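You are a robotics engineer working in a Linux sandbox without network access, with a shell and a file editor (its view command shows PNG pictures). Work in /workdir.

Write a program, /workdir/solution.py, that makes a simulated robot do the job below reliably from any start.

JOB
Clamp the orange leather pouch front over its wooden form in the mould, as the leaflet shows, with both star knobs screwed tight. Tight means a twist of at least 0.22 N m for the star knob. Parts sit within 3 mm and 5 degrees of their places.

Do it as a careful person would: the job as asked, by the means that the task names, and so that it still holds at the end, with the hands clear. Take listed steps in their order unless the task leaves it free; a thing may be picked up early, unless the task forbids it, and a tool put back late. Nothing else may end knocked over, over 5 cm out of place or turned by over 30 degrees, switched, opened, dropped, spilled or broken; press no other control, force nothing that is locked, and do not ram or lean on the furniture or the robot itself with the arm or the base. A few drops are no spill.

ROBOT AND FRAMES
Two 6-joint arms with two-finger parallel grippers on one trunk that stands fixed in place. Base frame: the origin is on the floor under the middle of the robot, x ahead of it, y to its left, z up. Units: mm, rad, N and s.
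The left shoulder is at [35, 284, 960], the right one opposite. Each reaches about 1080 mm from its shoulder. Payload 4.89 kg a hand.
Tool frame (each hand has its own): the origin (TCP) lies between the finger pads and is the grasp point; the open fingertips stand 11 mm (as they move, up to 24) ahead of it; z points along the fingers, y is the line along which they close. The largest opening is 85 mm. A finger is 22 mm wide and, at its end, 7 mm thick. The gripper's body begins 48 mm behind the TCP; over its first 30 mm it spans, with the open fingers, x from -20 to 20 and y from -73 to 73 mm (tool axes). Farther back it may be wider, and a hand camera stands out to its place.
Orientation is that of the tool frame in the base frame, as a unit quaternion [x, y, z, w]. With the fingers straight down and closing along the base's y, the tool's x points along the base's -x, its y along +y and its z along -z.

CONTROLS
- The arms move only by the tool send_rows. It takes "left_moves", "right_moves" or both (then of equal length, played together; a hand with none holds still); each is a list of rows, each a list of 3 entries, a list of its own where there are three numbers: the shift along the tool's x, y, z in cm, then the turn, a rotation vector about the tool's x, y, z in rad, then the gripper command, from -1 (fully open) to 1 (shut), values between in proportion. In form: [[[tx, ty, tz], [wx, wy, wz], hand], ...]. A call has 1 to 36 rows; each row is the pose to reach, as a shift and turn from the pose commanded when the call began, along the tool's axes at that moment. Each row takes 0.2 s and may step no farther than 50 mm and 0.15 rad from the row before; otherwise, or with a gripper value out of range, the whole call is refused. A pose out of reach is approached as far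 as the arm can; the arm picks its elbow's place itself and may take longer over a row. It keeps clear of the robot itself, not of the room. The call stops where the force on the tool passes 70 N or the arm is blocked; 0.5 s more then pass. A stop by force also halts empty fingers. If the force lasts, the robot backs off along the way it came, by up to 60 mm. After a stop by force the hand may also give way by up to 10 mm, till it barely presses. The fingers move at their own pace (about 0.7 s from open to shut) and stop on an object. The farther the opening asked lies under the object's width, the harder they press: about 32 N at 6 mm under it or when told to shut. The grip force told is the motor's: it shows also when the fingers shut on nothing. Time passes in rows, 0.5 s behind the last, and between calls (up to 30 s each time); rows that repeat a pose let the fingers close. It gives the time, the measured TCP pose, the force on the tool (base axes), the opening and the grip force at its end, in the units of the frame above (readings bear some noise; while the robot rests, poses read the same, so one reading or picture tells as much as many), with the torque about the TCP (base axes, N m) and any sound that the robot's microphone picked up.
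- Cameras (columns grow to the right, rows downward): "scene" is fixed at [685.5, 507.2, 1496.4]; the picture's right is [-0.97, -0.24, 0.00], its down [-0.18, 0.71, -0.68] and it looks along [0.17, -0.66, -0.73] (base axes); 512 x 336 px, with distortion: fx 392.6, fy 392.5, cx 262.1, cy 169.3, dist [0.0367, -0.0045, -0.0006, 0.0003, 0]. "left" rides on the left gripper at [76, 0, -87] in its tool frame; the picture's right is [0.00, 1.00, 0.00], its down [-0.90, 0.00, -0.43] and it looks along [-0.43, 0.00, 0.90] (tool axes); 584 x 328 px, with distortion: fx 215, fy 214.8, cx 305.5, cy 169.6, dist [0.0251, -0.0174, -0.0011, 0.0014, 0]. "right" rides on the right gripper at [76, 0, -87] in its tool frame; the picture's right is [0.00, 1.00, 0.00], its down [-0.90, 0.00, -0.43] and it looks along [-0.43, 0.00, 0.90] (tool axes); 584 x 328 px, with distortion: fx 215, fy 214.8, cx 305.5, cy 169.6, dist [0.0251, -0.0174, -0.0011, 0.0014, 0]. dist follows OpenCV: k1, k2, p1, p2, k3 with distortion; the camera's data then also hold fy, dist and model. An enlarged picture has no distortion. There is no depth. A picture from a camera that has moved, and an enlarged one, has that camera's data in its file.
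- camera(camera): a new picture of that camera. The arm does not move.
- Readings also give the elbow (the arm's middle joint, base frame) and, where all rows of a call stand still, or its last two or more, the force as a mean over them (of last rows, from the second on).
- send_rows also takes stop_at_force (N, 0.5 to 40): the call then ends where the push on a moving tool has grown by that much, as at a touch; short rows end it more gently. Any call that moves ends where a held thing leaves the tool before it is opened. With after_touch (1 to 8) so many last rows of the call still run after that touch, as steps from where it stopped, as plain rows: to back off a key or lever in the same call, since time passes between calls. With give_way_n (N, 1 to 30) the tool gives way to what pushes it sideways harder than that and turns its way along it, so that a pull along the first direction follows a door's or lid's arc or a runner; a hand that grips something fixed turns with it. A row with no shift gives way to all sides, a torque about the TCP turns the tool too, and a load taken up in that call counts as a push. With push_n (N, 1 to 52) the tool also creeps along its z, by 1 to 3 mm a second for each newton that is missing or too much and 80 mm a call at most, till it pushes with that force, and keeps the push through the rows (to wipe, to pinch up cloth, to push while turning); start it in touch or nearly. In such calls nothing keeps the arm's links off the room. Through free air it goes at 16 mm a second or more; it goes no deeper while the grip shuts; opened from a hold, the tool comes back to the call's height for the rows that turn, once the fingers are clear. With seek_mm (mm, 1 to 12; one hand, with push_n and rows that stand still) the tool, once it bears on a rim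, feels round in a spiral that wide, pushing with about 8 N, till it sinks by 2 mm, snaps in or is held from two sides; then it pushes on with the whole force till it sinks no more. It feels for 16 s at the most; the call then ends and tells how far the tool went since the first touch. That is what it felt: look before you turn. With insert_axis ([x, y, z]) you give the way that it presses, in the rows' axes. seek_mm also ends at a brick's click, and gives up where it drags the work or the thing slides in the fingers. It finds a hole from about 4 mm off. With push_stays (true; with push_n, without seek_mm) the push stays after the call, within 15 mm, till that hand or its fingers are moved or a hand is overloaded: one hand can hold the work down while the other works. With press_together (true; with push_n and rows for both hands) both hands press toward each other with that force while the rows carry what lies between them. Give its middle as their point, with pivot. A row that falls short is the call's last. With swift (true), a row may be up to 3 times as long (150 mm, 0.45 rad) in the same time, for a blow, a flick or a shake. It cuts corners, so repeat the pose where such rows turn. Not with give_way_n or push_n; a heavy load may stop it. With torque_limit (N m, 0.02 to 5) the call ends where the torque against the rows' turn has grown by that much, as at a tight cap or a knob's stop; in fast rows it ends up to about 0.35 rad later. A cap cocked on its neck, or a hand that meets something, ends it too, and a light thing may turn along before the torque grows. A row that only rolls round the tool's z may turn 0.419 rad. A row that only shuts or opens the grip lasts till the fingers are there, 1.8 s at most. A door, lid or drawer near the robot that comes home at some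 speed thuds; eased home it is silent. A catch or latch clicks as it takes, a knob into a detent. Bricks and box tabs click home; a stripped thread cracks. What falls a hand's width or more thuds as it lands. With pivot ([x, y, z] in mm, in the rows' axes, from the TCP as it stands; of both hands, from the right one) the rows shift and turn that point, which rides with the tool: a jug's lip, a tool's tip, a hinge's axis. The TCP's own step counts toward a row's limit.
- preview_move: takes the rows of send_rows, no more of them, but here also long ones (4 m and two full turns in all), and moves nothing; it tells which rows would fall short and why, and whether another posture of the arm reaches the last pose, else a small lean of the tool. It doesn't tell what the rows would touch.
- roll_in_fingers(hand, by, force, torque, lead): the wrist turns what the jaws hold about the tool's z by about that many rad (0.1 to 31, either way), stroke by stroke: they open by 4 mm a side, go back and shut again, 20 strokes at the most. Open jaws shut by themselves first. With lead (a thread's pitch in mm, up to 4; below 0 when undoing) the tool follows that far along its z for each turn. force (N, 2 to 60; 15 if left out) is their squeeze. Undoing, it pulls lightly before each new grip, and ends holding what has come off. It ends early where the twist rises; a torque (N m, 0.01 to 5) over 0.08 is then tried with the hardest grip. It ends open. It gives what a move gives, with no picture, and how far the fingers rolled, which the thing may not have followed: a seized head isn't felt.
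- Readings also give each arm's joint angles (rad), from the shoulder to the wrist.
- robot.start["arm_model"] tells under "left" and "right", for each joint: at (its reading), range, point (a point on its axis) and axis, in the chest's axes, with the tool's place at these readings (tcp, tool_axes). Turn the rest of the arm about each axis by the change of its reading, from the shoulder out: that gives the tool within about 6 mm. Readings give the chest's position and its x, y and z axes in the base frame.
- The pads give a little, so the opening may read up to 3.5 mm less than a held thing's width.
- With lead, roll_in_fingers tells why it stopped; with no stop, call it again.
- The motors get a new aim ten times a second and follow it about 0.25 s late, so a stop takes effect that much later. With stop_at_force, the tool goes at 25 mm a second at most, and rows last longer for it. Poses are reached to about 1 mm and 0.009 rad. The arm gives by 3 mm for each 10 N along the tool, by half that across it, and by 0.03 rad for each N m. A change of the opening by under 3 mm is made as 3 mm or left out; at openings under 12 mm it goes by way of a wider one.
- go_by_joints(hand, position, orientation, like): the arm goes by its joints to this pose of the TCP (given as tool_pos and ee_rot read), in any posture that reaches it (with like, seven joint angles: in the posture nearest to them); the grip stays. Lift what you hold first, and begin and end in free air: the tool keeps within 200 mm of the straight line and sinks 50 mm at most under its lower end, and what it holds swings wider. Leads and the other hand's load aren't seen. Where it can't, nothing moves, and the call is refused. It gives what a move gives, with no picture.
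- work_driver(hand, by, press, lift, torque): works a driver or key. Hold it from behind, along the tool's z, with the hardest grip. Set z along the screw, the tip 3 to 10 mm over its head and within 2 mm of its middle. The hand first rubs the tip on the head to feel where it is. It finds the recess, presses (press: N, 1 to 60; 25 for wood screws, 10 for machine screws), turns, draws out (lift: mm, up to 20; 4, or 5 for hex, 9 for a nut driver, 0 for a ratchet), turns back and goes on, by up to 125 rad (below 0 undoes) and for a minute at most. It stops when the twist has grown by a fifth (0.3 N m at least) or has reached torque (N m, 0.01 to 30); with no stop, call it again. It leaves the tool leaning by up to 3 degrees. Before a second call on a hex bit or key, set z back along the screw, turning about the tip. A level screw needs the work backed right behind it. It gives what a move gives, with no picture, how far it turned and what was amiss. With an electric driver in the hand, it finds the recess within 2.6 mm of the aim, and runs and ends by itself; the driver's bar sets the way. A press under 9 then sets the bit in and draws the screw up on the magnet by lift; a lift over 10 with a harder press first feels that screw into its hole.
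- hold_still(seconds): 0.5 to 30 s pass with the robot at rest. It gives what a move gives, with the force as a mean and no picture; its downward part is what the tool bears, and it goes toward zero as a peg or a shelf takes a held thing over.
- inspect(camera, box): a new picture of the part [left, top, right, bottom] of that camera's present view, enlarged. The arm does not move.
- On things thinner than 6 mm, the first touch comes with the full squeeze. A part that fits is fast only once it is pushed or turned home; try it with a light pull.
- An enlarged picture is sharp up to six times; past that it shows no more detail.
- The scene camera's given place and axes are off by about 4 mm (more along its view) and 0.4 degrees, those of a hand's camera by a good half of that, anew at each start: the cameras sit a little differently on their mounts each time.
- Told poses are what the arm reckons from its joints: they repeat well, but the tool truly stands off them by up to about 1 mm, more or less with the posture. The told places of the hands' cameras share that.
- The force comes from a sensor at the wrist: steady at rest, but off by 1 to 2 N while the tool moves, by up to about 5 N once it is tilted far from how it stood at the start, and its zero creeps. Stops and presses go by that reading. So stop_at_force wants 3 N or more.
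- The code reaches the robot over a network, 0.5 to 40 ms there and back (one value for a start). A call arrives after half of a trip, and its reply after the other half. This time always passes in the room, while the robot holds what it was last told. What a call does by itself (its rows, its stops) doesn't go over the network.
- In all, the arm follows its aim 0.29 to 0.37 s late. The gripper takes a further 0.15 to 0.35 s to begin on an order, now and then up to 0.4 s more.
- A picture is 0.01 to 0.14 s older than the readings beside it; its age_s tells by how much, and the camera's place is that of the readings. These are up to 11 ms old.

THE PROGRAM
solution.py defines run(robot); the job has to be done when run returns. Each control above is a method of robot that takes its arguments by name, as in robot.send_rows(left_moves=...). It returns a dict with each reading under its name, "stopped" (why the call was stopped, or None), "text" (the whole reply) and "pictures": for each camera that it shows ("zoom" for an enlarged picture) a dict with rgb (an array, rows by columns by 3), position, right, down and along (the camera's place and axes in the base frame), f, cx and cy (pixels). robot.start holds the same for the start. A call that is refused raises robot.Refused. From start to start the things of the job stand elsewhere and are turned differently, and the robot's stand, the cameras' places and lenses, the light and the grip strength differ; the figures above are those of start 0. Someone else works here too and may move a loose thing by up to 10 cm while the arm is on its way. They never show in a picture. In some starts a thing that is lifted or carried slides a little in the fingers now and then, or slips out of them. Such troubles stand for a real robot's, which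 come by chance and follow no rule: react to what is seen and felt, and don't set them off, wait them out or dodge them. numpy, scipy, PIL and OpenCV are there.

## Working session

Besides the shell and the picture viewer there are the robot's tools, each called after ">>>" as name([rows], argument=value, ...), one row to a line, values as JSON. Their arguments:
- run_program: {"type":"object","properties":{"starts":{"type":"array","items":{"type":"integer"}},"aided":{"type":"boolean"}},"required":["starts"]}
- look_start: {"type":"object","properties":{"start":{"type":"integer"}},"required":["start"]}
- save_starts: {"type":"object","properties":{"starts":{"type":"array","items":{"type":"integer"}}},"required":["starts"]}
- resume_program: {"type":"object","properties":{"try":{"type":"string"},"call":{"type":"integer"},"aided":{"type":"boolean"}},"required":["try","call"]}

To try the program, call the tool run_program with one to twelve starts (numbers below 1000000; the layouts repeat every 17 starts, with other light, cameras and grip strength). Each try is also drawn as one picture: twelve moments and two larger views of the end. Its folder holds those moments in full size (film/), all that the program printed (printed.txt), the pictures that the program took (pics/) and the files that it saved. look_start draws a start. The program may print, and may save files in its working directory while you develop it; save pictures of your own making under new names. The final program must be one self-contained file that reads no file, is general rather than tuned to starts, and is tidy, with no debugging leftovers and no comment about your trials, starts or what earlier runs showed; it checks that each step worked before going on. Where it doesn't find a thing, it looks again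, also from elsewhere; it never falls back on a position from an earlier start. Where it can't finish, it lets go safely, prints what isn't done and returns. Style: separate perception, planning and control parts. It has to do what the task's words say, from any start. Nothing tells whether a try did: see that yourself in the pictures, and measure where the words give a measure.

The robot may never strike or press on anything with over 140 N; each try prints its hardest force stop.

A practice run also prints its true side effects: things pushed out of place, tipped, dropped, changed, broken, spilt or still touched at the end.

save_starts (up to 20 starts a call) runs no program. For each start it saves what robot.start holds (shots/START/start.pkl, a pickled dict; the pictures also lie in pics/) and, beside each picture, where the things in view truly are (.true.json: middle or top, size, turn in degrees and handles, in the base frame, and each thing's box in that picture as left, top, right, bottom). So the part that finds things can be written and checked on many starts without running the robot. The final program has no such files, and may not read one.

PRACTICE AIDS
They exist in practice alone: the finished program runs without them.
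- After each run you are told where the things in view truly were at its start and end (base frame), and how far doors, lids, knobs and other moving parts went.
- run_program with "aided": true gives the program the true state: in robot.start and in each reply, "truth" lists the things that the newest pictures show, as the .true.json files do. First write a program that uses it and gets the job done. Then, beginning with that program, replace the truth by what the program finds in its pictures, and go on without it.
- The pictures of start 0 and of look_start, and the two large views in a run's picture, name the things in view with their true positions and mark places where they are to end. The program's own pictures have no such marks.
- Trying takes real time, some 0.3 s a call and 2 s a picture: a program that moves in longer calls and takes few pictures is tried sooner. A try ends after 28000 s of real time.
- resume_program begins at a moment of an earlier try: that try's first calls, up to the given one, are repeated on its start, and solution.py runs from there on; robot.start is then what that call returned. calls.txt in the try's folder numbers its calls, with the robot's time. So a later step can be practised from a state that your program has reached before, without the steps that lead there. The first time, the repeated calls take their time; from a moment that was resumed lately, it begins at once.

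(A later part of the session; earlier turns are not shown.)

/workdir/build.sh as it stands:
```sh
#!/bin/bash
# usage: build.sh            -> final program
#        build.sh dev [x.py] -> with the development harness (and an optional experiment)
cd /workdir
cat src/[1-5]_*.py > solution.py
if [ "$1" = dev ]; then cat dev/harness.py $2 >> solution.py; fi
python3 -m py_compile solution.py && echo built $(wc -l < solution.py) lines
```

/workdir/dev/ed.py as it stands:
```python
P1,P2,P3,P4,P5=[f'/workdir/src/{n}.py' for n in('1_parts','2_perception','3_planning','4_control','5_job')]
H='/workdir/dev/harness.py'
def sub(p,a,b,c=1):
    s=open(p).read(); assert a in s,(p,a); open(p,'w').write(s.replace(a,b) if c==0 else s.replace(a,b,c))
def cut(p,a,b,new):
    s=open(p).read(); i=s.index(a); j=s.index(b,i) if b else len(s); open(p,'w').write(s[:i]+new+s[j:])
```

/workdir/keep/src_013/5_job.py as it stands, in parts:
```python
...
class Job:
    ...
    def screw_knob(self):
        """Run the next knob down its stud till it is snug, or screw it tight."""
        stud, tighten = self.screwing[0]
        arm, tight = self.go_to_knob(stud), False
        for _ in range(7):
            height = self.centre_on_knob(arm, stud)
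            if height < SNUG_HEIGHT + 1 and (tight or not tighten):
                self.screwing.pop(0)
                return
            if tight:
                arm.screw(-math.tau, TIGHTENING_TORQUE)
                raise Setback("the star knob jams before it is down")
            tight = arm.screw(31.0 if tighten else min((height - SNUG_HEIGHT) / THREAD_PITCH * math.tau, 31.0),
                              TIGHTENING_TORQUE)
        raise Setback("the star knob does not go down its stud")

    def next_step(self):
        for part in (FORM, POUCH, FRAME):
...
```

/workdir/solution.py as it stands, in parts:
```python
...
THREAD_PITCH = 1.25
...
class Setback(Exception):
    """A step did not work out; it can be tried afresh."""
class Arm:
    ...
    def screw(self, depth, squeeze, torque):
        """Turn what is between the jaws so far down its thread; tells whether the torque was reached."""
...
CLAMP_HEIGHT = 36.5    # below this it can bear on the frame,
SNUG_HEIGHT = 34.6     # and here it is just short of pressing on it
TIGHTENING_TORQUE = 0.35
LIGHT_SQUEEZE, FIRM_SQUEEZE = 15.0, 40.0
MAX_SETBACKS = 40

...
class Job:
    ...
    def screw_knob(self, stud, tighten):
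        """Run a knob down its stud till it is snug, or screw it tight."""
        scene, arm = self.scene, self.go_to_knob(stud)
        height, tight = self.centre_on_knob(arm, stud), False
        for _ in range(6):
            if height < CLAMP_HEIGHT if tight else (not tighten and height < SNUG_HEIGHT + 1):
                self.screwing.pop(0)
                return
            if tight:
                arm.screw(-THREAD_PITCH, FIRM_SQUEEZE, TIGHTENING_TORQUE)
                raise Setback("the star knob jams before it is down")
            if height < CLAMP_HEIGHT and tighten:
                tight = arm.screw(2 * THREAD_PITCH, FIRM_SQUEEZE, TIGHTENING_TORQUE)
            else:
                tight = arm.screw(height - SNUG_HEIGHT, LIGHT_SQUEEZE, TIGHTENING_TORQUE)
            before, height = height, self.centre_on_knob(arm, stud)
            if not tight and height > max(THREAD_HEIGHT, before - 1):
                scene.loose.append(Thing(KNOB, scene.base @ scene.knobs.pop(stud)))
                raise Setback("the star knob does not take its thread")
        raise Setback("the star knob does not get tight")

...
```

>>> run_program(starts=[14,64,65,66,67,68,69,70,71,72,73,74])

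```text
start 14: the program ran to its end; ended at 204 s after 138 calls; force stops 0; side effects: none; picture: runs/023_start14/film.png
truly, at the start (base frame, mm): mould base middle [777.0, -117.0, 775.0], turned -128.0 degrees; pouch form middle [674.0, 80.0, 764.0], turned -88.0 degrees; moulded pouch front middle [802.0, 88.0, 766.0], turned 85.0 degrees; clamp frame middle [694.0, -389.0, 768.0], turned -88.0 degrees; star knob middle [798.0, -346.0, 764.0], turned -88.0 degrees; star knob middle [800.0, -426.0, 764.0], turned -88.0 degrees; pouch mould board middle [721.0, -138.0, 751.0], turned -88.0 degrees
truly, at the end (base frame, mm): mould base middle [777.0, -117.0, 775.0], turned -128.0 degrees; pouch form middle [777.0, -118.0, 782.0], turned -128.0 degrees; moulded pouch front middle [776.0, -118.0, 784.0], turned -128.0 degrees; clamp frame middle [777.0, -118.0, 779.0], turned -128.0 degrees; star knob middle [798.0, -346.0, 764.0], turned -88.0 degrees; star knob middle [800.0, -426.0, 764.0], turned -88.0 degrees
[73] FAULT clamp frame (-0.3 -5.1 50.4 yaw -3.5 tilt 0.1)
[74] Setback: dropped on purpose.
[81]    on mould: clamp frame (5.8 -8.0 42.3 yaw -2.6 tilt 10.8)
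[86] Setback: the clamp frame lies otherwise than it did.
[121] FAULT clamp frame (-0.3 1.8 51.4 yaw 1.5 tilt 0.4)
[122] Setback: dropped on purpose.
[138] Done: the pouch front is clamped over its form and both star knobs are tight.

start 64: the program ran to its end; ended at 339 s after 191 calls; force stops 0; side effects: none; picture: runs/023_start64/film.png
truly, at the start (base frame, mm): mould base middle [767.0, -47.0, 775.0], turned 89.0 degrees; pouch form middle [791.0, 142.0, 764.0], turned -90.0 degrees; moulded pouch front middle [896.0, 142.0, 766.0], turned -90.0 degrees; clamp frame middle [796.0, -328.0, 768.0], turned -90.0 degrees; star knob middle [901.0, -288.0, 764.0], turned -90.0 degrees; star knob middle [901.0, -368.0, 764.0], turned -90.0 degrees
truly, at the end (base frame, mm): mould base middle [767.0, -47.0, 775.0], turned 89.0 degrees; pouch form middle [767.0, -47.0, 782.0], turned 89.0 degrees; moulded pouch front middle [768.0, -47.0, 784.0], turned 88.0 degrees; clamp frame middle [768.0, -47.0, 779.0], turned 89.0 degrees; star knob middle [901.0, -288.0, 764.0], turned -90.0 degrees; star knob middle [901.0, -368.0, 764.0], turned -90.0 degrees
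[22] Setback: the form is not to be seen in the fingers.
[31] Setback: the form is no longer where it was.
[96] FAULT clamp frame (-0.0 -3.0 51.1 yaw 2.1 tilt 0.3)
[97] Setback: dropped on purpose.
[104]    on mould: clamp frame (-0.1 -1.9 34.8 yaw 2.2 tilt 8.7)
[140] FAULT clamp frame (0.3 8.1 50.4 yaw -5.7 tilt 0.1)
[141] Setback: dropped on purpose.
[148]    on mould: clamp frame (0.1 6.7 43.4 yaw -4.8 tilt 20.1)
[191] Done: the pouch front is clamped over its form and both star knobs are tight.

start 65: the program ran to its end; ended at 287 s after 185 calls; force stops 0; side effects: none; picture: runs/023_start65/film.png
truly, at the start (base frame, mm): mould base middle [777.0, -117.0, 775.0], turned -128.0 degrees; pouch form middle [674.0, 80.0, 764.0], turned -88.0 degrees; moulded pouch front middle [802.0, 88.0, 766.0], turned 85.0 degrees; clamp frame middle [694.0, -389.0, 768.0], turned -88.0 degrees; star knob middle [798.0, -346.0, 764.0], turned -88.0 degrees; star knob middle [800.0, -426.0, 764.0], turned -88.0 degrees; pouch mould board middle [721.0, -138.0, 751.0], turned -88.0 degrees
truly, at the end (base frame, mm): mould base middle [777.0, -118.0, 775.0], turned -128.0 degrees; pouch form middle [777.0, -118.0, 782.0], turned -128.0 degrees; moulded pouch front middle [777.0, -118.0, 784.0], turned -128.0 degrees; clamp frame middle [776.0, -118.0, 779.0], turned -128.0 degrees; star knob middle [798.0, -346.0, 764.0], turned -88.0 degrees; star knob middle [800.0, -426.0, 764.0], turned -88.0 degrees
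[21] Setback: the form is not to be seen in the fingers.
[30] Setback: the form is no longer where it was.
[89] FAULT clamp frame (0.7 8.9 50.6 yaw -5.7 tilt 0.2)
[90] Setback: dropped on purpose.
[97]    on mould: clamp frame (1.1 2.7 35.1 yaw -2.2 tilt 8.5)
[134] FAULT clamp frame (-0.1 3.6 50.8 yaw -1.9 tilt 0.3)
[135] Setback: dropped on purpose.
[142]    on mould: clamp frame (0.7 2.5 34.3 yaw -2.3 tilt 8.5)
[185] Done: the pouch front is clamped over its form and both star knobs are tight.

start 66: the program ran to its end; ended at 268 s after 169 calls; force stops 0; side effects: none; picture: runs/023_start66/film.png
truly, at the start (base frame, mm): mould base middle [720.0, -57.0, 775.0], turned 24.0 degrees; pouch form middle [693.0, 177.0, 764.0], turned -91.0 degrees; moulded pouch front middle [826.0, 165.0, 766.0], turned -118.0 degrees; clamp frame middle [690.0, -293.0, 768.0], turned -91.0 degrees; star knob middle [796.0, -254.0, 764.0], turned -91.0 degrees; star knob middle [811.0, -336.0, 764.0], turned 21.0 degrees; pouch mould board middle [730.0, -43.0, 751.0], turned -91.0 degrees
truly, at the end (base frame, mm): mould base middle [720.0, -57.0, 775.0], turned 24.0 degrees; pouch form middle [721.0, -57.0, 782.0], turned 24.0 degrees; moulded pouch front middle [721.0, -58.0, 784.0], turned 24.0 degrees; clamp frame middle [721.0, -57.0, 779.0], turned 24.0 degrees; star knob middle [796.0, -254.0, 764.0], turned -91.0 degrees; star knob middle [811.0, -336.0, 764.0], turned 21.0 degrees
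[73] FAULT clamp frame (-0.2 -5.3 50.2 yaw -3.6 tilt 0.3)
[74] Setback: dropped on purpose.
[81]    on mould: clamp frame (-1.3 -2.2 34.8 yaw -2.4 tilt 8.4)
[119] FAULT clamp frame (0.5 2.2 51.1 yaw -1.5 tilt 0.2)
[120] Setback: dropped on purpose.
[127]    on mould: clamp frame (-1.3 1.9 35.0 yaw -1.3 tilt 9.0)
[169] Done: the pouch front is clamped over its form and both star knobs are tight.

start 67: the program ran to its end; ended at 148 s after 92 calls; force stops 0; side effects: none; picture: runs/023_start67/film.png
truly, at the start (base frame, mm): mould base middle [721.0, -174.0, 775.0], turned 2.0 degrees; pouch form middle [733.0, 111.0, 764.0], turned -173.0 degrees; moulded pouch front middle [846.0, 92.0, 766.0], turned -90.0 degrees; clamp frame middle [746.0, -378.0, 768.0], turned -90.0 degrees; star knob middle [851.0, -338.0, 764.0], turned -90.0 degrees; star knob middle [851.0, -418.0, 764.0], turned -90.0 degrees; pouch mould board middle [781.0, -128.0, 751.0], turned -90.0 degrees
truly, at the end (base frame, mm): mould base middle [721.0, -174.0, 775.0], turned 2.0 degrees; pouch form middle [721.0, -174.0, 782.0], turned 2.0 degrees; moulded pouch front middle [720.0, -174.0, 784.0], turned 2.0 degrees; clamp frame middle [721.0, -174.0, 779.0], turned 3.0 degrees; star knob middle [851.0, -338.0, 764.0], turned -90.0 degrees; star knob middle [851.0, -418.0, 764.0], turned -90.0 degrees
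[75] FAULT clamp frame (-0.1 -0.9 50.7 yaw -0.7 tilt 0.3)
[76] Setback: dropped on purpose.
[92] Done: the pouch front is clamped over its form and both star knobs are tight.

start 68: the program ran to its end; ended at 122 s after 91 calls; force stops 0; side effects: none; picture: runs/023_start68/film.png
truly, at the start (base frame, mm): mould base middle [838.0, -60.0, 775.0], turned -38.0 degrees; pouch form middle [796.0, 145.0, 764.0], turned -90.0 degrees; moulded pouch front middle [901.0, 146.0, 766.0], turned -90.0 degrees; clamp frame middle [803.0, -325.0, 768.0], turned -90.0 degrees; star knob middle [908.0, -284.0, 764.0], turned -90.0 degrees; star knob middle [928.0, -373.0, 764.0], turned -151.0 degrees
truly, at the end (base frame, mm): mould base middle [838.0, -60.0, 775.0], turned -38.0 degrees; pouch form middle [838.0, -60.0, 782.0], turned -38.0 degrees; moulded pouch front middle [838.0, -60.0, 784.0], turned -38.0 degrees; clamp frame middle [839.0, -60.0, 779.0], turned -38.0 degrees; star knob middle [908.0, -284.0, 764.0], turned -90.0 degrees; star knob middle [928.0, -373.0, 764.0], turned -151.0 degrees
[73] FAULT clamp frame (0.4 -1.7 50.7 yaw -1.1 tilt 0.2)
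[74] Setback: dropped on purpose.
[91] Done: the pouch front is clamped over its form and both star knobs are tight.

start 69: the program ran to its end; ended at 403 s after 258 calls; force stops 0; side effects: none; picture: runs/023_start69/film.png
truly, at the start (base frame, mm): mould base middle [828.0, -192.0, 775.0], turned -96.0 degrees; pouch form middle [691.0, 92.0, 764.0], turned -90.0 degrees; moulded pouch front middle [796.0, 92.0, 766.0], turned -90.0 degrees; clamp frame middle [696.0, -378.0, 768.0], turned -90.0 degrees; star knob middle [801.0, -338.0, 764.0], turned -90.0 degrees; star knob middle [805.0, -403.0, 764.0], turned -122.0 degrees; pouch mould board middle [731.0, -128.0, 751.0], turned -90.0 degrees
truly, at the end (base frame, mm): mould base middle [828.0, -192.0, 775.0], turned -96.0 degrees; pouch form middle [828.0, -192.0, 782.0], turned -96.0 degrees; moulded pouch front middle [828.0, -192.0, 784.0], turned -96.0 degrees; clamp frame middle [828.0, -192.0, 779.0], turned -96.0 degrees; star knob middle [801.0, -338.0, 764.0], turned -90.0 degrees; star knob middle [805.0, -403.0, 764.0], turned -122.0 degrees
[46] Setback: the part slipped out of the fingers.
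[57]    on mould: pouch front (-108.2 -17.6 21.8 yaw 6.3 tilt 17.7)
[88] Setback: the pouch front is not to be seen in the fingers.
[97] Setback: the pouch front is no longer where it was.
[136] FAULT clamp frame (0.0 3.2 50.7 yaw -2.1 tilt 0.1)
[137] Setback: dropped on purpose.
[144]    on mould: clamp frame (0.7 1.8 33.5 yaw -1.5 tilt 8.6)
[158] Setback: the part slipped out of the fingers.
[168]    on mould: clamp frame (-37.8 -63.0 22.3 yaw 2.4 tilt 27.8)
[208] FAULT clamp frame (-0.1 -3.7 51.6 yaw -1.7 tilt 0.1)
[209] Setback: dropped on purpose.
[216]    on mould: clamp frame (0.4 -3.3 34.1 yaw -1.7 tilt 8.8)
[258] Done: the pouch front is clamped over its form and both star knobs are tight.

start 70: the program ran to its end; ended at 165 s after 116 calls; force stops 0; side effects: none; picture: runs/023_start70/film.png
truly, at the start (base frame, mm): mould base middle [766.0, -134.0, 775.0], turned -104.0 degrees; pouch form middle [791.0, 92.0, 764.0], turned -90.0 degrees; moulded pouch front middle [896.0, 92.0, 766.0], turned -90.0 degrees; clamp frame middle [796.0, -378.0, 768.0], turned -90.0 degrees; star knob middle [901.0, -338.0, 764.0], turned -90.0 degrees; star knob middle [901.0, -418.0, 764.0], turned -90.0 degrees; pouch mould board middle [831.0, -128.0, 751.0], turned -90.0 degrees
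truly, at the end (base frame, mm): mould base middle [766.0, -134.0, 775.0], turned -104.0 degrees; pouch form middle [766.0, -134.0, 782.0], turned -104.0 degrees; moulded pouch front middle [765.0, -134.0, 784.0], turned -104.0 degrees; clamp frame middle [766.0, -133.0, 779.0], turned -104.0 degrees; star knob middle [901.0, -338.0, 764.0], turned -90.0 degrees; star knob middle [901.0, -418.0, 764.0], turned -90.0 degrees
[68] Setback: the part slipped out of the fingers.
[98] FAULT clamp frame (-0.0 1.6 50.9 yaw -0.9 tilt 0.1)
[99] Setback: dropped on purpose.
[116] Done: the pouch front is clamped over its form and both star knobs are tight.

start 71: the program ran to its end; ended at 267 s after 170 calls; force stops 0; side effects: none; picture: runs/023_start71/film.png
truly, at the start (base frame, mm): mould base middle [762.0, -39.0, 775.0], turned 0.0 degrees; pouch form middle [746.0, 140.0, 764.0], turned -90.0 degrees; moulded pouch front middle [851.0, 140.0, 766.0], turned -90.0 degrees; clamp frame middle [750.0, -330.0, 768.0], turned -90.0 degrees; star knob middle [855.0, -290.0, 764.0], turned -90.0 degrees; star knob middle [861.0, -346.0, 764.0], turned -160.0 degrees; pouch mould board middle [785.0, -80.0, 751.0], turned -90.0 degrees
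truly, at the end (base frame, mm): mould base middle [762.0, -39.0, 775.0], turned 0.0 degrees; pouch form middle [762.0, -39.0, 782.0], turned 0.0 degrees; moulded pouch front middle [763.0, -38.0, 784.0], turned 0.0 degrees; clamp frame middle [763.0, -39.0, 779.0], turned 0.0 degrees; star knob middle [855.0, -290.0, 764.0], turned -90.0 degrees; star knob middle [861.0, -346.0, 764.0], turned -160.0 degrees
[73] FAULT clamp frame (0.3 5.4 50.7 yaw -3.1 tilt 0.3)
[74] Setback: dropped on purpose.
[81]    on mould: clamp frame (-1.0 3.5 34.2 yaw -2.6 tilt 8.9)
[119] FAULT clamp frame (0.3 3.7 51.5 yaw 2.0 tilt 0.2)
[120] Setback: dropped on purpose.
[127]    on mould: clamp frame (-1.5 3.5 33.0 yaw 1.9 tilt 8.3)
[170] Done: the pouch front is clamped over its form and both star knobs are tight.

start 72: the program ran to its end; ended at 320 s after 195 calls; force stops 0; side effects: none; picture: runs/023_start72/film.png
truly, at the start (base frame, mm): mould base middle [670.0, -24.0, 775.0], turned 127.0 degrees; pouch form middle [693.0, 187.0, 764.0], turned -22.0 degrees; moulded pouch front middle [806.0, 179.0, 766.0], turned -90.0 degrees; clamp frame middle [703.0, -290.0, 768.0], turned -90.0 degrees; star knob middle [809.0, -251.0, 764.0], turned -90.0 degrees; star knob middle [808.0, -331.0, 764.0], turned -90.0 degrees; pouch mould board middle [740.0, -40.0, 751.0], turned -90.0 degrees
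truly, at the end (base frame, mm): mould base middle [670.0, -24.0, 775.0], turned 127.0 degrees; pouch form middle [670.0, -24.0, 782.0], turned 127.0 degrees; moulded pouch front middle [669.0, -25.0, 784.0], turned 127.0 degrees; clamp frame middle [670.0, -25.0, 779.0], turned 127.0 degrees; star knob middle [809.0, -251.0, 764.0], turned -90.0 degrees; star knob middle [808.0, -331.0, 764.0], turned -90.0 degrees
[45] Setback: the part slipped out of the fingers.
[99] FAULT clamp frame (0.2 5.1 51.0 yaw 3.3 tilt 0.3)
[100] Setback: dropped on purpose.
[107]    on mould: clamp frame (-0.4 2.5 34.8 yaw 2.4 tilt 8.7)
[144] FAULT clamp frame (0.3 -2.9 51.0 yaw 2.2 tilt 0.2)
[145] Setback: dropped on purpose.
[152]    on mould: clamp frame (-1.7 -2.1 35.4 yaw 2.3 tilt 8.8)
[195] Done: the pouch front is clamped over its form and both star knobs are tight.

start 73: the program ran to its end; ended at 267 s after 170 calls; force stops 0; side effects: none; picture: runs/023_start73/film.png
truly, at the start (base frame, mm): mould base middle [768.0, 4.0, 775.0], turned 162.0 degrees; pouch form middle [795.0, 225.0, 764.0], turned -91.0 degrees; moulded pouch front middle [929.0, 224.0, 766.0], turned -105.0 degrees; clamp frame middle [793.0, -245.0, 768.0], turned -91.0 degrees; star knob middle [899.0, -206.0, 764.0], turned -91.0 degrees; star knob middle [914.0, -274.0, 764.0], turned 36.0 degrees; pouch mould board middle [831.0, 5.0, 751.0], turned -91.0 degrees
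truly, at the end (base frame, mm): mould base middle [768.0, 4.0, 775.0], turned 162.0 degrees; pouch form middle [769.0, 4.0, 782.0], turned 162.0 degrees; moulded pouch front middle [769.0, 5.0, 784.0], turned 162.0 degrees; clamp frame middle [769.0, 4.0, 779.0], turned 162.0 degrees; star knob middle [899.0, -206.0, 764.0], turned -91.0 degrees; star knob middle [914.0, -274.0, 764.0], turned 36.0 degrees
[75] FAULT clamp frame (-0.1 6.0 51.0 yaw -3.3 tilt 0.2)
[76] Setback: dropped on purpose.
[83]    on mould: clamp frame (0.6 2.1 35.3 yaw -2.7 tilt 8.4)
[119] FAULT clamp frame (-0.2 -2.8 50.6 yaw -1.3 tilt 0.3)
[120] Setback: dropped on purpose.
[127]    on mould: clamp frame (-0.2 -2.4 34.2 yaw -2.1 tilt 8.7)
[170] Done: the pouch front is clamped over its form and both star knobs are tight.

start 74: the program ran to its end; ended at 372 s after 219 calls; force stops 0; side effects: none; picture: runs/023_start74/film.png
truly, at the start (base frame, mm): mould base middle [625.0, -6.0, 775.0], turned 103.0 degrees; pouch form middle [641.0, 192.0, 764.0], turned -90.0 degrees; moulded pouch front middle [746.0, 192.0, 766.0], turned -90.0 degrees; clamp frame middle [646.0, -278.0, 768.0], turned -90.0 degrees; star knob middle [751.0, -238.0, 764.0], turned -90.0 degrees; star knob middle [751.0, -318.0, 764.0], turned -90.0 degrees; pouch mould board middle [681.0, -28.0, 751.0], turned -90.0 degrees
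truly, at the end (base frame, mm): mould base middle [625.0, -6.0, 775.0], turned 103.0 degrees; pouch form middle [625.0, -6.0, 782.0], turned 103.0 degrees; moulded pouch front middle [626.0, -6.0, 784.0], turned 103.0 degrees; clamp frame middle [626.0, -5.0, 779.0], turned 103.0 degrees; star knob middle [751.0, -238.0, 764.0], turned -90.0 degrees; star knob middle [751.0, -318.0, 764.0], turned -90.0 degrees
[45] Setback: the part slipped out of the fingers.
[101] FAULT clamp frame (-0.5 5.4 50.5 yaw 3.4 tilt 0.2)
[102] Setback: dropped on purpose.
[109]    on mould: clamp frame (-1.3 2.5 34.0 yaw 2.3 tilt 8.6)
[121] Setback: the part slipped out of the fingers.
[130]    on mould: clamp frame (-1.2 1.7 34.0 yaw 1.8 tilt 8.6)
[168] FAULT clamp frame (-0.6 -3.9 51.3 yaw 1.9 tilt 0.3)
[169] Setback: dropped on purpose.
[176]    on mould: clamp frame (0.8 -5.0 33.7 yaw 2.3 tilt 8.5)
[219] Done: the pouch front is clamped over its form and both star knobs are tight.
```

```bash
cd /workdir; for s in 51 52; do echo == $s; grep -E "roll_in|knob .* in tool|RECHECKS|mould True" runs/021_start$s/log.txt | sed -E 's/roll_in_fingers //; s/fingers rolled: //; s/stopped: the twist at the wrist rose to the torque asked for/TIGHT/; s/ T \[[^]]*\] gap [0-9.]+//' | awk '/RECHECKS/{exit} {print}' | tail -24 | cut -c1-120; grep "RECHECK [07]" runs/021_start$s/log.txt; done
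```

```text
== 51
[ 55   85.7]   mould True (838.3 -59.6 751.3 yaw -37.9 tilt 0.0)
[ 77  123.1]   mould True (838.6 -60.1 752.5 yaw -38.1 tilt 0.0)
[ 98  153.0]   mould True (839.6 -59.9 752.5 yaw -38.0 tilt 0.0)
[116  177.5]   knob (907.3 -114.1 793.8 yaw -7.7 tilt 0.1) in tool [ 1.3  0.  36.1]
[118  247.2]    ~ right [907.0, -114.4, 826.6] F [-0.3, 0.2, 0.0] ['17.977', 'strokes: 7']
[119  247.2]   knob (907.9 -114.2 790.1 yaw -17.6 tilt 0.3) in tool [ 0.9 -0.1 36.4]
[120  315.6]    ~ right [908.5, -114.0, 823.5] F [-0.9, 0.1, 0.2] ['15.376', 'strokes: 6']
[121  315.6]   knob (907.5 -114.3 787.1 yaw -0.2 tilt 0.2) in tool [-0.4 -1.2 36.5]
[126  324.9]   mould True (839.4 -60.1 752.5 yaw -38.1 tilt 0.0)
[144  350.2]   knob (768.6 -5.8 793.6 yaw 51.7 tilt 0.1) in tool [ 1.   0.2 35.9]
[146  419.2]    ~ right [768.6, -5.7, 826.7] F [-0.4, 0.1, 0.1] ['17.802', 'strokes: 7']
[147  419.2]   knob (768.7 -5.8 790.1 yaw 52.1 tilt 0.2) in tool [-0.1 -0.2 36.8]
[148  485.1]    ~ right [768.1, -5.9, 825.6] F [-1.1, 0.5, 0.0] ['14.067', 'strokes: 6']
[149  485.1]   knob (768.3 -6.2 787.6 yaw 85.7 tilt 0.0) in tool [ 0.2 -0.1 38.3]
[151  528.4]    ~ right [768.1, -6.0, 822.9] F [-0.9, 0.4, 0.4] ['6.685', 'strokes: 5', 'TIGHT']
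[152  528.4]   knob (768.4 -6.0 785.9 yaw 115.3 tilt 0.1) in tool [ 0.3  0.1 37.3]
[156  533.8]   mould True (839.0 -60.0 752.5 yaw -37.9 tilt 0.0)
[161  540.3]   knob (907.2 -114.3 787.2 yaw -0.1 tilt 0.1) in tool [ 0.3 -0.2 36.4]
[162  570.5]    ~ right [907.3, -115.1, 822.4] F [-0.1, 0.5, 0.5] ['4.241', 'strokes: 4', 'TIGHT']
[163  570.5]   knob (906.7 -114.9 786.5 yaw -3.9 tilt 0.0) in tool [ 0.8 -0.1 36.4]
[167  576.1]   mould True (836.7 -59.1 752.5 yaw -38.4 tilt 0.0)
[172  582.6]   knob (768.5 -6.0 786.5 yaw 115.1 tilt 0.1) in tool [ 0.8  0.1 35.8]
[173  596.7]    ~ right [768.1, -6.6, 821.9] F [-1.2, 0.0, 0.4] ['0.087', 'strokes: 2', 'TIGHT']
[174  596.7]   knob (767.6 -6.7 786.2 yaw 115.6 tilt 0.1) in tool [ 0.6 -0.  36.1]
[178  612.6] RECHECK 0 tight True h 33.5 knob (767.6 -6.6 786.0 yaw 115.8 tilt 0.0)
[208  724.3] RECHECK 7 tight True h 33.0 knob (761.5 -12.3 785.5 yaw 118.6 tilt 0.0)
== 52
[ 81  126.6]   mould True (828.6 -191.4 752.6 yaw -96.5 tilt 0.0)
[103  159.4]   mould True (828.7 -191.2 752.4 yaw -96.5 tilt 0.0)
[124  190.1]   mould True (828.3 -191.5 752.4 yaw -96.2 tilt 0.0)
[142  213.2]   knob (817.7 -279.4 793.2 yaw -5.9 tilt 0.0) in tool [ 0.2 -0.1 35.9]
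[143  284.6]    ~ right [818.0, -279.0, 825.8] F [0.0, 0.0, 0.2] ['18.151', 'strokes: 7']
[144  284.6]   knob (817.0 -278.7 789.6 yaw 32.9 tilt 0.2) in tool [-0.8 -0.3 36.2]
[145  351.3]    ~ right [817.3, -279.1, 823.1] F [0.2, 0.2, 0.1] ['13.177', 'strokes: 6']
[146  351.3]   knob (817.4 -279.6 787.0 yaw 58.6 tilt 0.1) in tool [ 0.7  0.1 36.3]
[150  357.5]   mould True (828.4 -191.2 752.4 yaw -96.4 tilt 0.0)
[168  383.1]   knob (838.2 -104.2 793.3 yaw -6.5 tilt 0.1) in tool [ 0.9 -0.2 36.5]
[169  443.4]    ~ right [836.8, -104.7, 828.0] F [0.3, -0.1, -0.5] ['15.882', 'strokes: 6']
[170  443.4]   knob (837.1 -103.9 790.0 yaw -16.3 tilt 0.0) in tool [ 0.8  0.5 37.8]
[172  511.9]    ~ right [837.9, -103.7, 824.1] F [0.2, -0.1, -0.4] ['15.708', 'strokes: 6']
[173  511.9]   knob (837.5 -103.9 786.9 yaw 43.8 tilt 0.1) in tool [-0.6 -0.3 37. ]
[174  566.6]    ~ right [837.4, -104.2, 824.1] F [0.4, 0.2, -0.7] ['7.086', 'strokes: 5', 'TIGHT']
[175  566.6]   knob (838.3 -104.1 785.3 yaw 52.9 tilt 0.1) in tool [ 0.1  0.  38.6]
[180  573.6]   mould True (827.7 -191.8 752.4 yaw -96.3 tilt 0.0)
[185  580.1]   knob (817.7 -279.4 786.8 yaw 58.5 tilt 0.1) in tool [ 0.8  0.2 36.4]
[186  611.5]    ~ right [816.2, -279.4, 822.4] F [0.7, 0.2, -0.5] ['5.829', 'strokes: 4', 'TIGHT']
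[187  611.5]   knob (815.8 -279.0 785.9 yaw 57.0 tilt 0.0) in tool [ 0.6 -0.1 36.4]
[191  617.2]   mould True (826.6 -190.8 752.4 yaw -96.8 tilt 0.0)
[196  623.9]   knob (837.2 -104.4 785.8 yaw 52.6 tilt 0.1) in tool [-0.2  0.9 36.1]
[197  638.1]    ~ right [835.8, -103.6, 822.5] F [0.5, -0.1, -0.4] ['0.0', 'strokes: 2', 'TIGHT']
[198  638.1]   knob (835.3 -103.8 785.8 yaw 53.2 tilt 0.1) in tool [-0.1  0.  36.3]
[202  654.4] RECHECK 0 tight True h 33.4 knob (833.8 -103.3 785.7 yaw 53.7 tilt 0.0)
[231  767.3] RECHECK 7 tight True h 33.2 knob (828.1 -102.6 785.6 yaw 56.0 tilt 0.0)
```

```bash
cd /workdir/dev; python3 - <<'E'
from ed import *
cut(P5,'''        for _ in range(6):
            if height < CLAMP_HEIGHT if tight''','''            before, height = height, self.centre_on_knob''','''        for _ in range(7):
            is_down, is_snug = height < CLAMP_HEIGHT, height < SNUG_HEIGHT + 1
            if tight and not is_down:
                arm.screw(-THREAD_PITCH, FIRM_SQUEEZE, TIGHTENING_TORQUE)
                raise Setback("the star knob jams before it is down")
            if tight or (is_snug and not tighten):
                self.screwing.pop(0)
                return
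            if is_down and tighten:
                tight = arm.screw(2 * THREAD_PITCH, FIRM_SQUEEZE, TIGHTENING_TORQUE)
            else:
                tight = arm.screw(height - SNUG_HEIGHT, LIGHT_SQUEEZE, TIGHTENING_TORQUE)
''')
sub(P5,'''TIGHTENING_TORQUE = 0.35
LIGHT_SQUEEZE, FIRM_SQUEEZE = 15.0, 40.0
''','''TIGHTENING_TORQUE = 0.35  # N m; 0.22 counts as tight
LIGHT_SQUEEZE, FIRM_SQUEEZE = 15.0, 40.0  # N
''')
E
cd ..; mkdir -p keep/src_024; cp src/* keep/src_024; ./build.sh; awk 'length>120' solution.py; sed -n '/def screw_knob/,/# ---- the whole/p' solution.py; grep -n -E "open\(|pickle|_say|import" solution.py
```

```text
built 1757 lines
    def screw_knob(self, stud, tighten):
        """Run a knob down its stud till it is snug, or screw it tight."""
        scene, arm = self.scene, self.go_to_knob(stud)
        height, tight = self.centre_on_knob(arm, stud), False
        for _ in range(7):
            is_down, is_snug = height < CLAMP_HEIGHT, height < SNUG_HEIGHT + 1
            if tight and not is_down:
                arm.screw(-THREAD_PITCH, FIRM_SQUEEZE, TIGHTENING_TORQUE)
                raise Setback("the star knob jams before it is down")
            if tight or (is_snug and not tighten):
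                self.screwing.pop(0)
                return
            if is_down and tighten:
                tight = arm.screw(2 * THREAD_PITCH, FIRM_SQUEEZE, TIGHTENING_TORQUE)
            else:
                tight = arm.screw(height - SNUG_HEIGHT, LIGHT_SQUEEZE, TIGHTENING_TORQUE)
            before, height = height, self.centre_on_knob(arm, stud)
            if not tight and height > max(THREAD_HEIGHT, before - 1):
                scene.loose.append(Thing(KNOB, scene.base @ scene.knobs.pop(stud)))
                raise Setback("the star knob does not take its thread")
        raise Setback("the star knob does not get tight")

    # ---- the whole ----
8:import contextlib
9:import itertools
10:import math
11:from collections import Counter, namedtuple
12:from dataclasses import dataclass, field, replace
13:from functools import cache, cached_property, partial
15:import cv2
16:import numpy as np
17:from scipy.spatial import ConvexHull
18:from scipy.spatial.transform import Rotation
```

>>> run_program(starts=[100,101,102,103,104,105,106,107,108,109,110,111])

```text
start 100: the program ran to its end; ended at 588 s after 157 calls; force stops 0; side effects: none; picture: runs/024_start100/film.png
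truly, at the start (base frame, mm): mould base middle [720.0, -57.0, 775.0], turned 24.0 degrees; pouch form middle [693.0, 177.0, 764.0], turned -91.0 degrees; moulded pouch front middle [826.0, 165.0, 766.0], turned -118.0 degrees; clamp frame middle [690.0, -293.0, 768.0], turned -91.0 degrees; star knob middle [796.0, -254.0, 764.0], turned -91.0 degrees; star knob middle [811.0, -336.0, 764.0], turned 21.0 degrees; pouch mould board middle [730.0, -43.0, 751.0], turned -91.0 degrees
truly, at the end (base frame, mm): mould base middle [720.0, -57.0, 775.0], turned 24.0 degrees; pouch form middle [720.0, -57.0, 782.0], turned 24.0 degrees; moulded pouch front middle [719.0, -57.0, 784.0], turned 24.0 degrees; clamp frame middle [720.0, -57.0, 779.0], turned 24.0 degrees; star knob middle [800.0, -21.0, 797.0], turned -62.0 degrees; star knob middle [640.0, -93.0, 797.0], turned -5.0 degrees
Done: the pouch front is clamped over its form and both star knobs are tight.

start 101: the program ran to its end; ended at 624 s after 181 calls; force stops 0; side effects: none; picture: runs/024_start101/film.png
truly, at the start (base frame, mm): mould base middle [721.0, -174.0, 775.0], turned 2.0 degrees; pouch form middle [733.0, 111.0, 764.0], turned -173.0 degrees; moulded pouch front middle [846.0, 92.0, 766.0], turned -90.0 degrees; clamp frame middle [746.0, -378.0, 768.0], turned -90.0 degrees; star knob middle [851.0, -338.0, 764.0], turned -90.0 degrees; star knob middle [851.0, -418.0, 764.0], turned -90.0 degrees; pouch mould board middle [781.0, -128.0, 751.0], turned -90.0 degrees
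truly, at the end (base frame, mm): mould base middle [721.0, -174.0, 775.0], turned 2.0 degrees; pouch form middle [721.0, -174.0, 782.0], turned 3.0 degrees; moulded pouch front middle [721.0, -175.0, 784.0], turned 3.0 degrees; clamp frame middle [721.0, -175.0, 779.0], turned 2.0 degrees; star knob middle [633.0, -178.0, 797.0], turned -151.0 degrees; star knob middle [808.0, -171.0, 797.0], turned -50.0 degrees
Setback: the form is not to be seen in the fingers.
Setback: the form is no longer where it was.
Done: the pouch front is clamped over its form and both star knobs are tight.

start 102: the program ran to its end; ended at 555 s after 155 calls; force stops 0; side effects: none; picture: runs/024_start102/film.png
truly, at the start (base frame, mm): mould base middle [838.0, -60.0, 775.0], turned -38.0 degrees; pouch form middle [796.0, 145.0, 764.0], turned -90.0 degrees; moulded pouch front middle [901.0, 146.0, 766.0], turned -90.0 degrees; clamp frame middle [803.0, -325.0, 768.0], turned -90.0 degrees; star knob middle [908.0, -284.0, 764.0], turned -90.0 degrees; star knob middle [928.0, -373.0, 764.0], turned -151.0 degrees; pouch mould board middle [837.0, -75.0, 751.0], turned -90.0 degrees
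truly, at the end (base frame, mm): mould base middle [837.0, -60.0, 775.0], turned -38.0 degrees; pouch form middle [838.0, -60.0, 782.0], turned -38.0 degrees; moulded pouch front middle [838.0, -60.0, 784.0], turned -38.0 degrees; clamp frame middle [837.0, -60.0, 779.0], turned -38.0 degrees; star knob middle [768.0, -6.0, 797.0], turned -143.0 degrees; star knob middle [907.0, -114.0, 797.0], turned -110.0 degrees
Done: the pouch front is clamped over its form and both star knobs are tight.

start 103: the program ran to its end; ended at 578 s after 174 calls; force stops 0; side effects: none; picture: runs/024_start103/film.png
truly, at the start (base frame, mm): mould base middle [828.0, -192.0, 775.0], turned -96.0 degrees; pouch form middle [691.0, 92.0, 764.0], turned -90.0 degrees; moulded pouch front middle [796.0, 92.0, 766.0], turned -90.0 degrees; clamp frame middle [696.0, -378.0, 768.0], turned -90.0 degrees; star knob middle [801.0, -338.0, 764.0], turned -90.0 degrees; star knob middle [805.0, -403.0, 764.0], turned -122.0 degrees; pouch mould board middle [731.0, -128.0, 751.0], turned -90.0 degrees
truly, at the end (base frame, mm): mould base middle [827.0, -192.0, 775.0], turned -97.0 degrees; pouch form middle [827.0, -191.0, 782.0], turned -97.0 degrees; moulded pouch front middle [826.0, -191.0, 784.0], turned -97.0 degrees; clamp frame middle [827.0, -192.0, 779.0], turned -96.0 degrees; star knob middle [837.0, -105.0, 797.0], turned -125.0 degrees; star knob middle [817.0, -279.0, 797.0], turned 158.0 degrees
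Setback: the pouch front is not to be seen in the fingers.
Setback: the pouch front is no longer where it was.
Done: the pouch front is clamped over its form and both star knobs are tight.

start 104: the program ran to its end; ended at 668 s after 202 calls; force stops 0; side effects: none; picture: runs/024_start104/film.png
truly, at the start (base frame, mm): mould base middle [766.0, -134.0, 775.0], turned -104.0 degrees; pouch form middle [791.0, 92.0, 764.0], turned -90.0 degrees; moulded pouch front middle [896.0, 92.0, 766.0], turned -90.0 degrees; clamp frame middle [796.0, -378.0, 768.0], turned -90.0 degrees; star knob middle [901.0, -338.0, 764.0], turned -90.0 degrees; star knob middle [901.0, -418.0, 764.0], turned -90.0 degrees; pouch mould board middle [831.0, -128.0, 751.0], turned -90.0 degrees
truly, at the end (base frame, mm): mould base middle [765.0, -134.0, 775.0], turned -104.0 degrees; pouch form middle [765.0, -135.0, 782.0], turned -104.0 degrees; moulded pouch front middle [765.0, -135.0, 784.0], turned -104.0 degrees; clamp frame middle [765.0, -134.0, 779.0], turned -105.0 degrees; star knob middle [786.0, -49.0, 797.0], turned -157.0 degrees; star knob middle [743.0, -219.0, 797.0], turned -61.0 degrees
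Setback: the part slipped out of the fingers.
Done: the pouch front is clamped over its form and both star knobs are tight.

start 105: the program ran to its end; ended at 574 s after 157 calls; force stops 0; side effects: none; picture: runs/024_start105/film.png
truly, at the start (base frame, mm): mould base middle [762.0, -39.0, 775.0], turned 0.0 degrees; pouch form middle [746.0, 140.0, 764.0], turned -90.0 degrees; moulded pouch front middle [851.0, 140.0, 766.0], turned -90.0 degrees; clamp frame middle [750.0, -330.0, 768.0], turned -90.0 degrees; star knob middle [855.0, -290.0, 764.0], turned -90.0 degrees; star knob middle [861.0, -346.0, 764.0], turned -160.0 degrees; pouch mould board middle [785.0, -80.0, 751.0], turned -90.0 degrees
truly, at the end (base frame, mm): mould base middle [762.0, -40.0, 775.0], turned 0.0 degrees; pouch form middle [762.0, -40.0, 782.0], turned 0.0 degrees; moulded pouch front middle [762.0, -41.0, 784.0], turned 0.0 degrees; clamp frame middle [762.0, -40.0, 779.0], turned 0.0 degrees; star knob middle [850.0, -39.0, 797.0], turned -58.0 degrees; star knob middle [674.0, -40.0, 797.0], turned 167.0 degrees
Done: the pouch front is clamped over its form and both star knobs are tight.

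start 106: the program ran to its end; ended at 609 s after 159 calls; force stops 0; side effects: none; picture: runs/024_start106/film.png
truly, at the start (base frame, mm): mould base middle [670.0, -24.0, 775.0], turned 127.0 degrees; pouch form middle [693.0, 187.0, 764.0], turned -22.0 degrees; moulded pouch front middle [806.0, 179.0, 766.0], turned -90.0 degrees; clamp frame middle [703.0, -290.0, 768.0], turned -90.0 degrees; star knob middle [809.0, -251.0, 764.0], turned -90.0 degrees; star knob middle [808.0, -331.0, 764.0], turned -90.0 degrees; pouch mould board middle [740.0, -40.0, 751.0], turned -90.0 degrees
truly, at the end (base frame, mm): mould base middle [669.0, -24.0, 775.0], turned 127.0 degrees; pouch form middle [669.0, -24.0, 782.0], turned 127.0 degrees; moulded pouch front middle [670.0, -23.0, 784.0], turned 127.0 degrees; clamp frame middle [669.0, -24.0, 779.0], turned 127.0 degrees; star knob middle [722.0, -94.0, 797.0], turned -155.0 degrees; star knob middle [616.0, 47.0, 797.0], turned -37.0 degrees
Done: the pouch front is clamped over its form and both star knobs are tight.

start 107: the program ran to its end; ended at 589 s after 157 calls; force stops 0; side effects: none; picture: runs/024_start107/film.png
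truly, at the start (base frame, mm): mould base middle [768.0, 4.0, 775.0], turned 162.0 degrees; pouch form middle [795.0, 225.0, 764.0], turned -91.0 degrees; moulded pouch front middle [929.0, 224.0, 766.0], turned -105.0 degrees; clamp frame middle [793.0, -245.0, 768.0], turned -91.0 degrees; star knob middle [899.0, -206.0, 764.0], turned -91.0 degrees; star knob middle [914.0, -274.0, 764.0], turned 36.0 degrees; pouch mould board middle [831.0, 5.0, 751.0], turned -91.0 degrees
truly, at the end (base frame, mm): mould base middle [769.0, 4.0, 775.0], turned 162.0 degrees; pouch form middle [769.0, 5.0, 782.0], turned 162.0 degrees; moulded pouch front middle [769.0, 5.0, 784.0], turned 162.0 degrees; clamp frame middle [769.0, 5.0, 779.0], turned 162.0 degrees; star knob middle [685.0, 31.0, 798.0], turned 46.0 degrees; star knob middle [852.0, -23.0, 797.0], turned -68.0 degrees
Done: the pouch front is clamped over its form and both star knobs are tight.

start 108: the program ran to its end; ended at 629 s after 187 calls; force stops 0; side effects: none; picture: runs/024_start108/film.png
truly, at the start (base frame, mm): mould base middle [625.0, -6.0, 775.0], turned 103.0 degrees; pouch form middle [641.0, 192.0, 764.0], turned -90.0 degrees; moulded pouch front middle [746.0, 192.0, 766.0], turned -90.0 degrees; clamp frame middle [646.0, -278.0, 768.0], turned -90.0 degrees; star knob middle [751.0, -238.0, 764.0], turned -90.0 degrees; star knob middle [751.0, -318.0, 764.0], turned -90.0 degrees; pouch mould board middle [681.0, -28.0, 751.0], turned -90.0 degrees
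truly, at the end (base frame, mm): mould base middle [625.0, -6.0, 775.0], turned 103.0 degrees; pouch form middle [625.0, -5.0, 782.0], turned 103.0 degrees; moulded pouch front middle [625.0, -5.0, 784.0], turned 103.0 degrees; clamp frame middle [624.0, -5.0, 779.0], turned 103.0 degrees; star knob middle [645.0, -92.0, 797.0], turned -152.0 degrees; star knob middle [605.0, 80.0, 797.0], turned -46.0 degrees
Setback: the part slipped out of the fingers.
Done: the pouch front is clamped over its form and both star knobs are tight.

start 109: the program ran to its end; ended at 599 s after 171 calls; force stops 0; side effects: none; picture: runs/024_start109/film.png
truly, at the start (base frame, mm): mould base middle [859.0, -158.0, 775.0], turned -91.0 degrees; pouch form middle [801.0, 63.0, 764.0], turned -91.0 degrees; moulded pouch front middle [906.0, 62.0, 766.0], turned -91.0 degrees; clamp frame middle [801.0, -407.0, 768.0], turned -91.0 degrees; star knob middle [903.0, -378.0, 764.0], turned 59.0 degrees; star knob middle [908.0, -467.0, 764.0], turned 38.0 degrees; pouch mould board middle [839.0, -158.0, 751.0], turned -91.0 degrees
truly, at the end (base frame, mm): mould base middle [859.0, -158.0, 775.0], turned -90.0 degrees; pouch form middle [858.0, -158.0, 782.0], turned -90.0 degrees; moulded pouch front middle [857.0, -158.0, 784.0], turned -90.0 degrees; clamp frame middle [858.0, -157.0, 779.0], turned -90.0 degrees; star knob middle [859.0, -70.0, 797.0], turned 33.0 degrees; star knob middle [858.0, -246.0, 797.0], turned 60.0 degrees
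Setback: the pouch front is not to be seen in the fingers.
Setback: the pouch front is no longer where it was.
Done: the pouch front is clamped over its form and both star knobs are tight.

start 110: the program ran to its end; ended at 637 s after 185 calls; force stops 0; side effects: none; picture: runs/024_start110/film.png
truly, at the start (base frame, mm): mould base middle [744.0, -57.0, 775.0], turned 87.0 degrees; pouch form middle [769.0, 176.0, 764.0], turned 76.0 degrees; moulded pouch front middle [854.0, 168.0, 766.0], turned -91.0 degrees; clamp frame middle [746.0, -301.0, 768.0], turned -91.0 degrees; star knob middle [866.0, -273.0, 764.0], turned -101.0 degrees; star knob middle [850.0, -342.0, 764.0], turned -91.0 degrees; pouch mould board middle [785.0, -51.0, 751.0], turned -91.0 degrees
truly, at the end (base frame, mm): mould base middle [743.0, -57.0, 775.0], turned 87.0 degrees; pouch form middle [743.0, -57.0, 782.0], turned 87.0 degrees; moulded pouch front middle [743.0, -57.0, 784.0], turned 87.0 degrees; clamp frame middle [743.0, -58.0, 779.0], turned 88.0 degrees; star knob middle [738.0, -145.0, 797.0], turned -163.0 degrees; star knob middle [748.0, 30.0, 797.0], turned -60.0 degrees
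Setback: the part slipped out of the fingers.
Done: the pouch front is clamped over its form and both star knobs are tight.

start 111: the program ran to its end; ended at 645 s after 213 calls; force stops 0; side effects: none; picture: runs/024_start111/film.png
truly, at the start (base frame, mm): mould base middle [744.0, -130.0, 775.0], turned -109.0 degrees; pouch form middle [641.0, 92.0, 764.0], turned -90.0 degrees; moulded pouch front middle [746.0, 92.0, 766.0], turned -90.0 degrees; clamp frame middle [646.0, -378.0, 768.0], turned -90.0 degrees; star knob middle [751.0, -338.0, 764.0], turned -90.0 degrees; star knob middle [745.0, -411.0, 764.0], turned -166.0 degrees; pouch mould board middle [681.0, -128.0, 751.0], turned -90.0 degrees
truly, at the end (base frame, mm): mould base middle [743.0, -130.0, 775.0], turned -109.0 degrees; pouch form middle [743.0, -129.0, 782.0], turned -109.0 degrees; moulded pouch front middle [742.0, -129.0, 784.0], turned -109.0 degrees; clamp frame middle [742.0, -130.0, 779.0], turned -109.0 degrees; star knob middle [714.0, -213.0, 797.0], turned -75.0 degrees; star knob middle [772.0, -47.0, 797.0], turned 174.0 degrees
Setback: the pouch front is not to be seen in the fingers.
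Setback: the pouch front is no longer where it was.
Setback: the part slipped out of the fingers.
Done: the pouch front is clamped over its form and both star knobs are tight.
```

View /workdir/runs/024_start111/film.png

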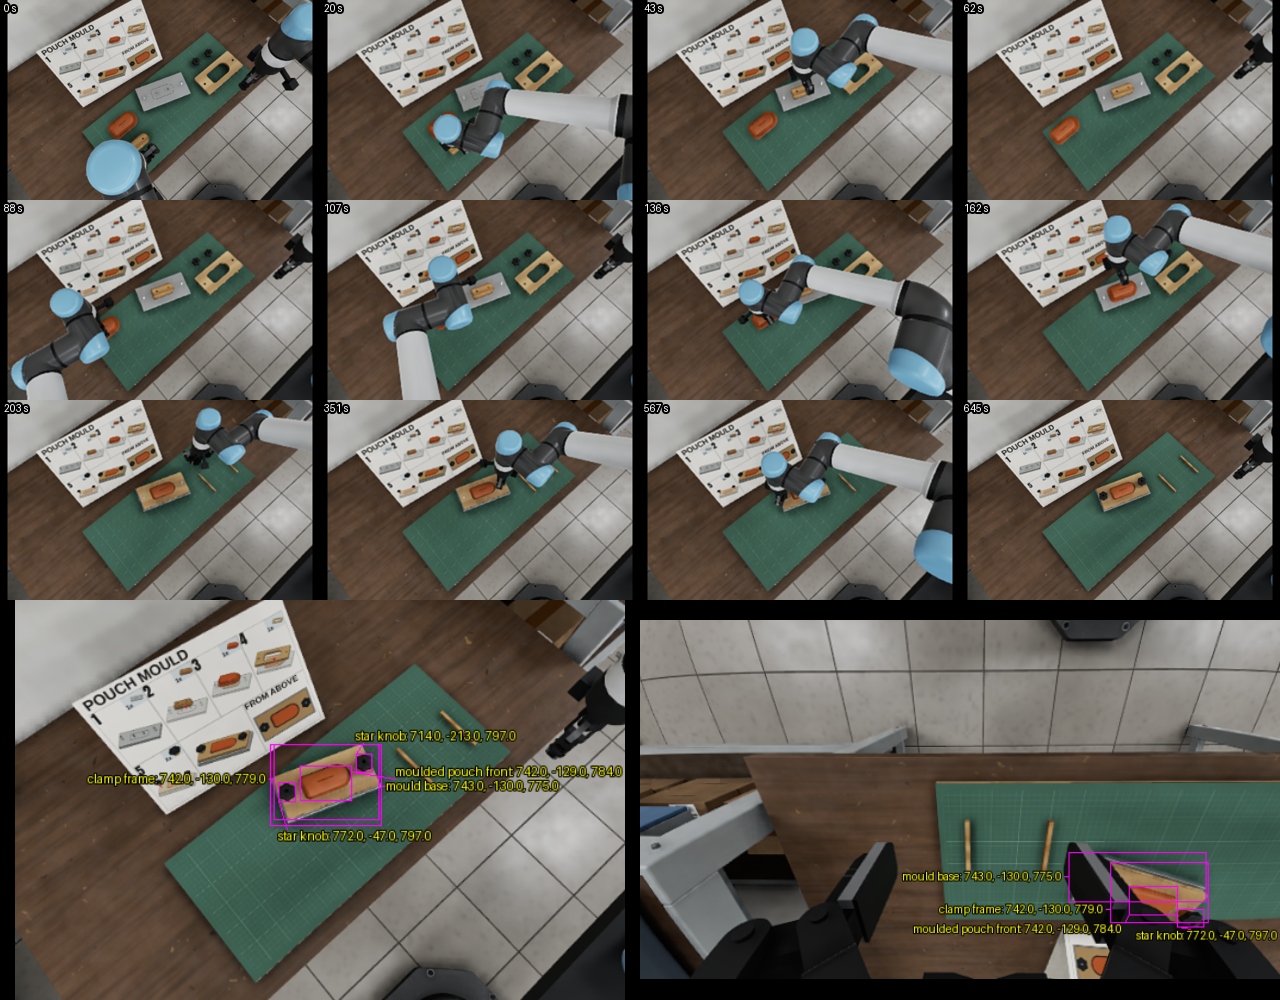

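```bash
cd /workdir; ls runs/024_start111/film | tr '\n' ' '; grep roll runs/024_start107/calls.txt | cut -c1-300; ls start0/pics; ls
```

```text
00_0s.png 01_20s.png 02_43s.png 03_62s.png 04_88s.png 05_107s.png 06_136s.png 07_162s.png 08_203s.png 09_351s.png 10_567s.png 11_645s.png 98 218.8 s roll_in_fingers
100 288.7 s roll_in_fingers
124 381.3 s roll_in_fingers
127 450.7 s roll_in_fingers
129 515.0 s roll_in_fingers
141 550.6 s roll_in_fingers
153 581.7 s roll_in_fingers
000_left.json
000_left.png
000_right.json
000_right.png
000_scene.json
000_scene.png
__pycache__
build.sh
dev
keep
pics
runs
shots
solution.py
src
start0
```

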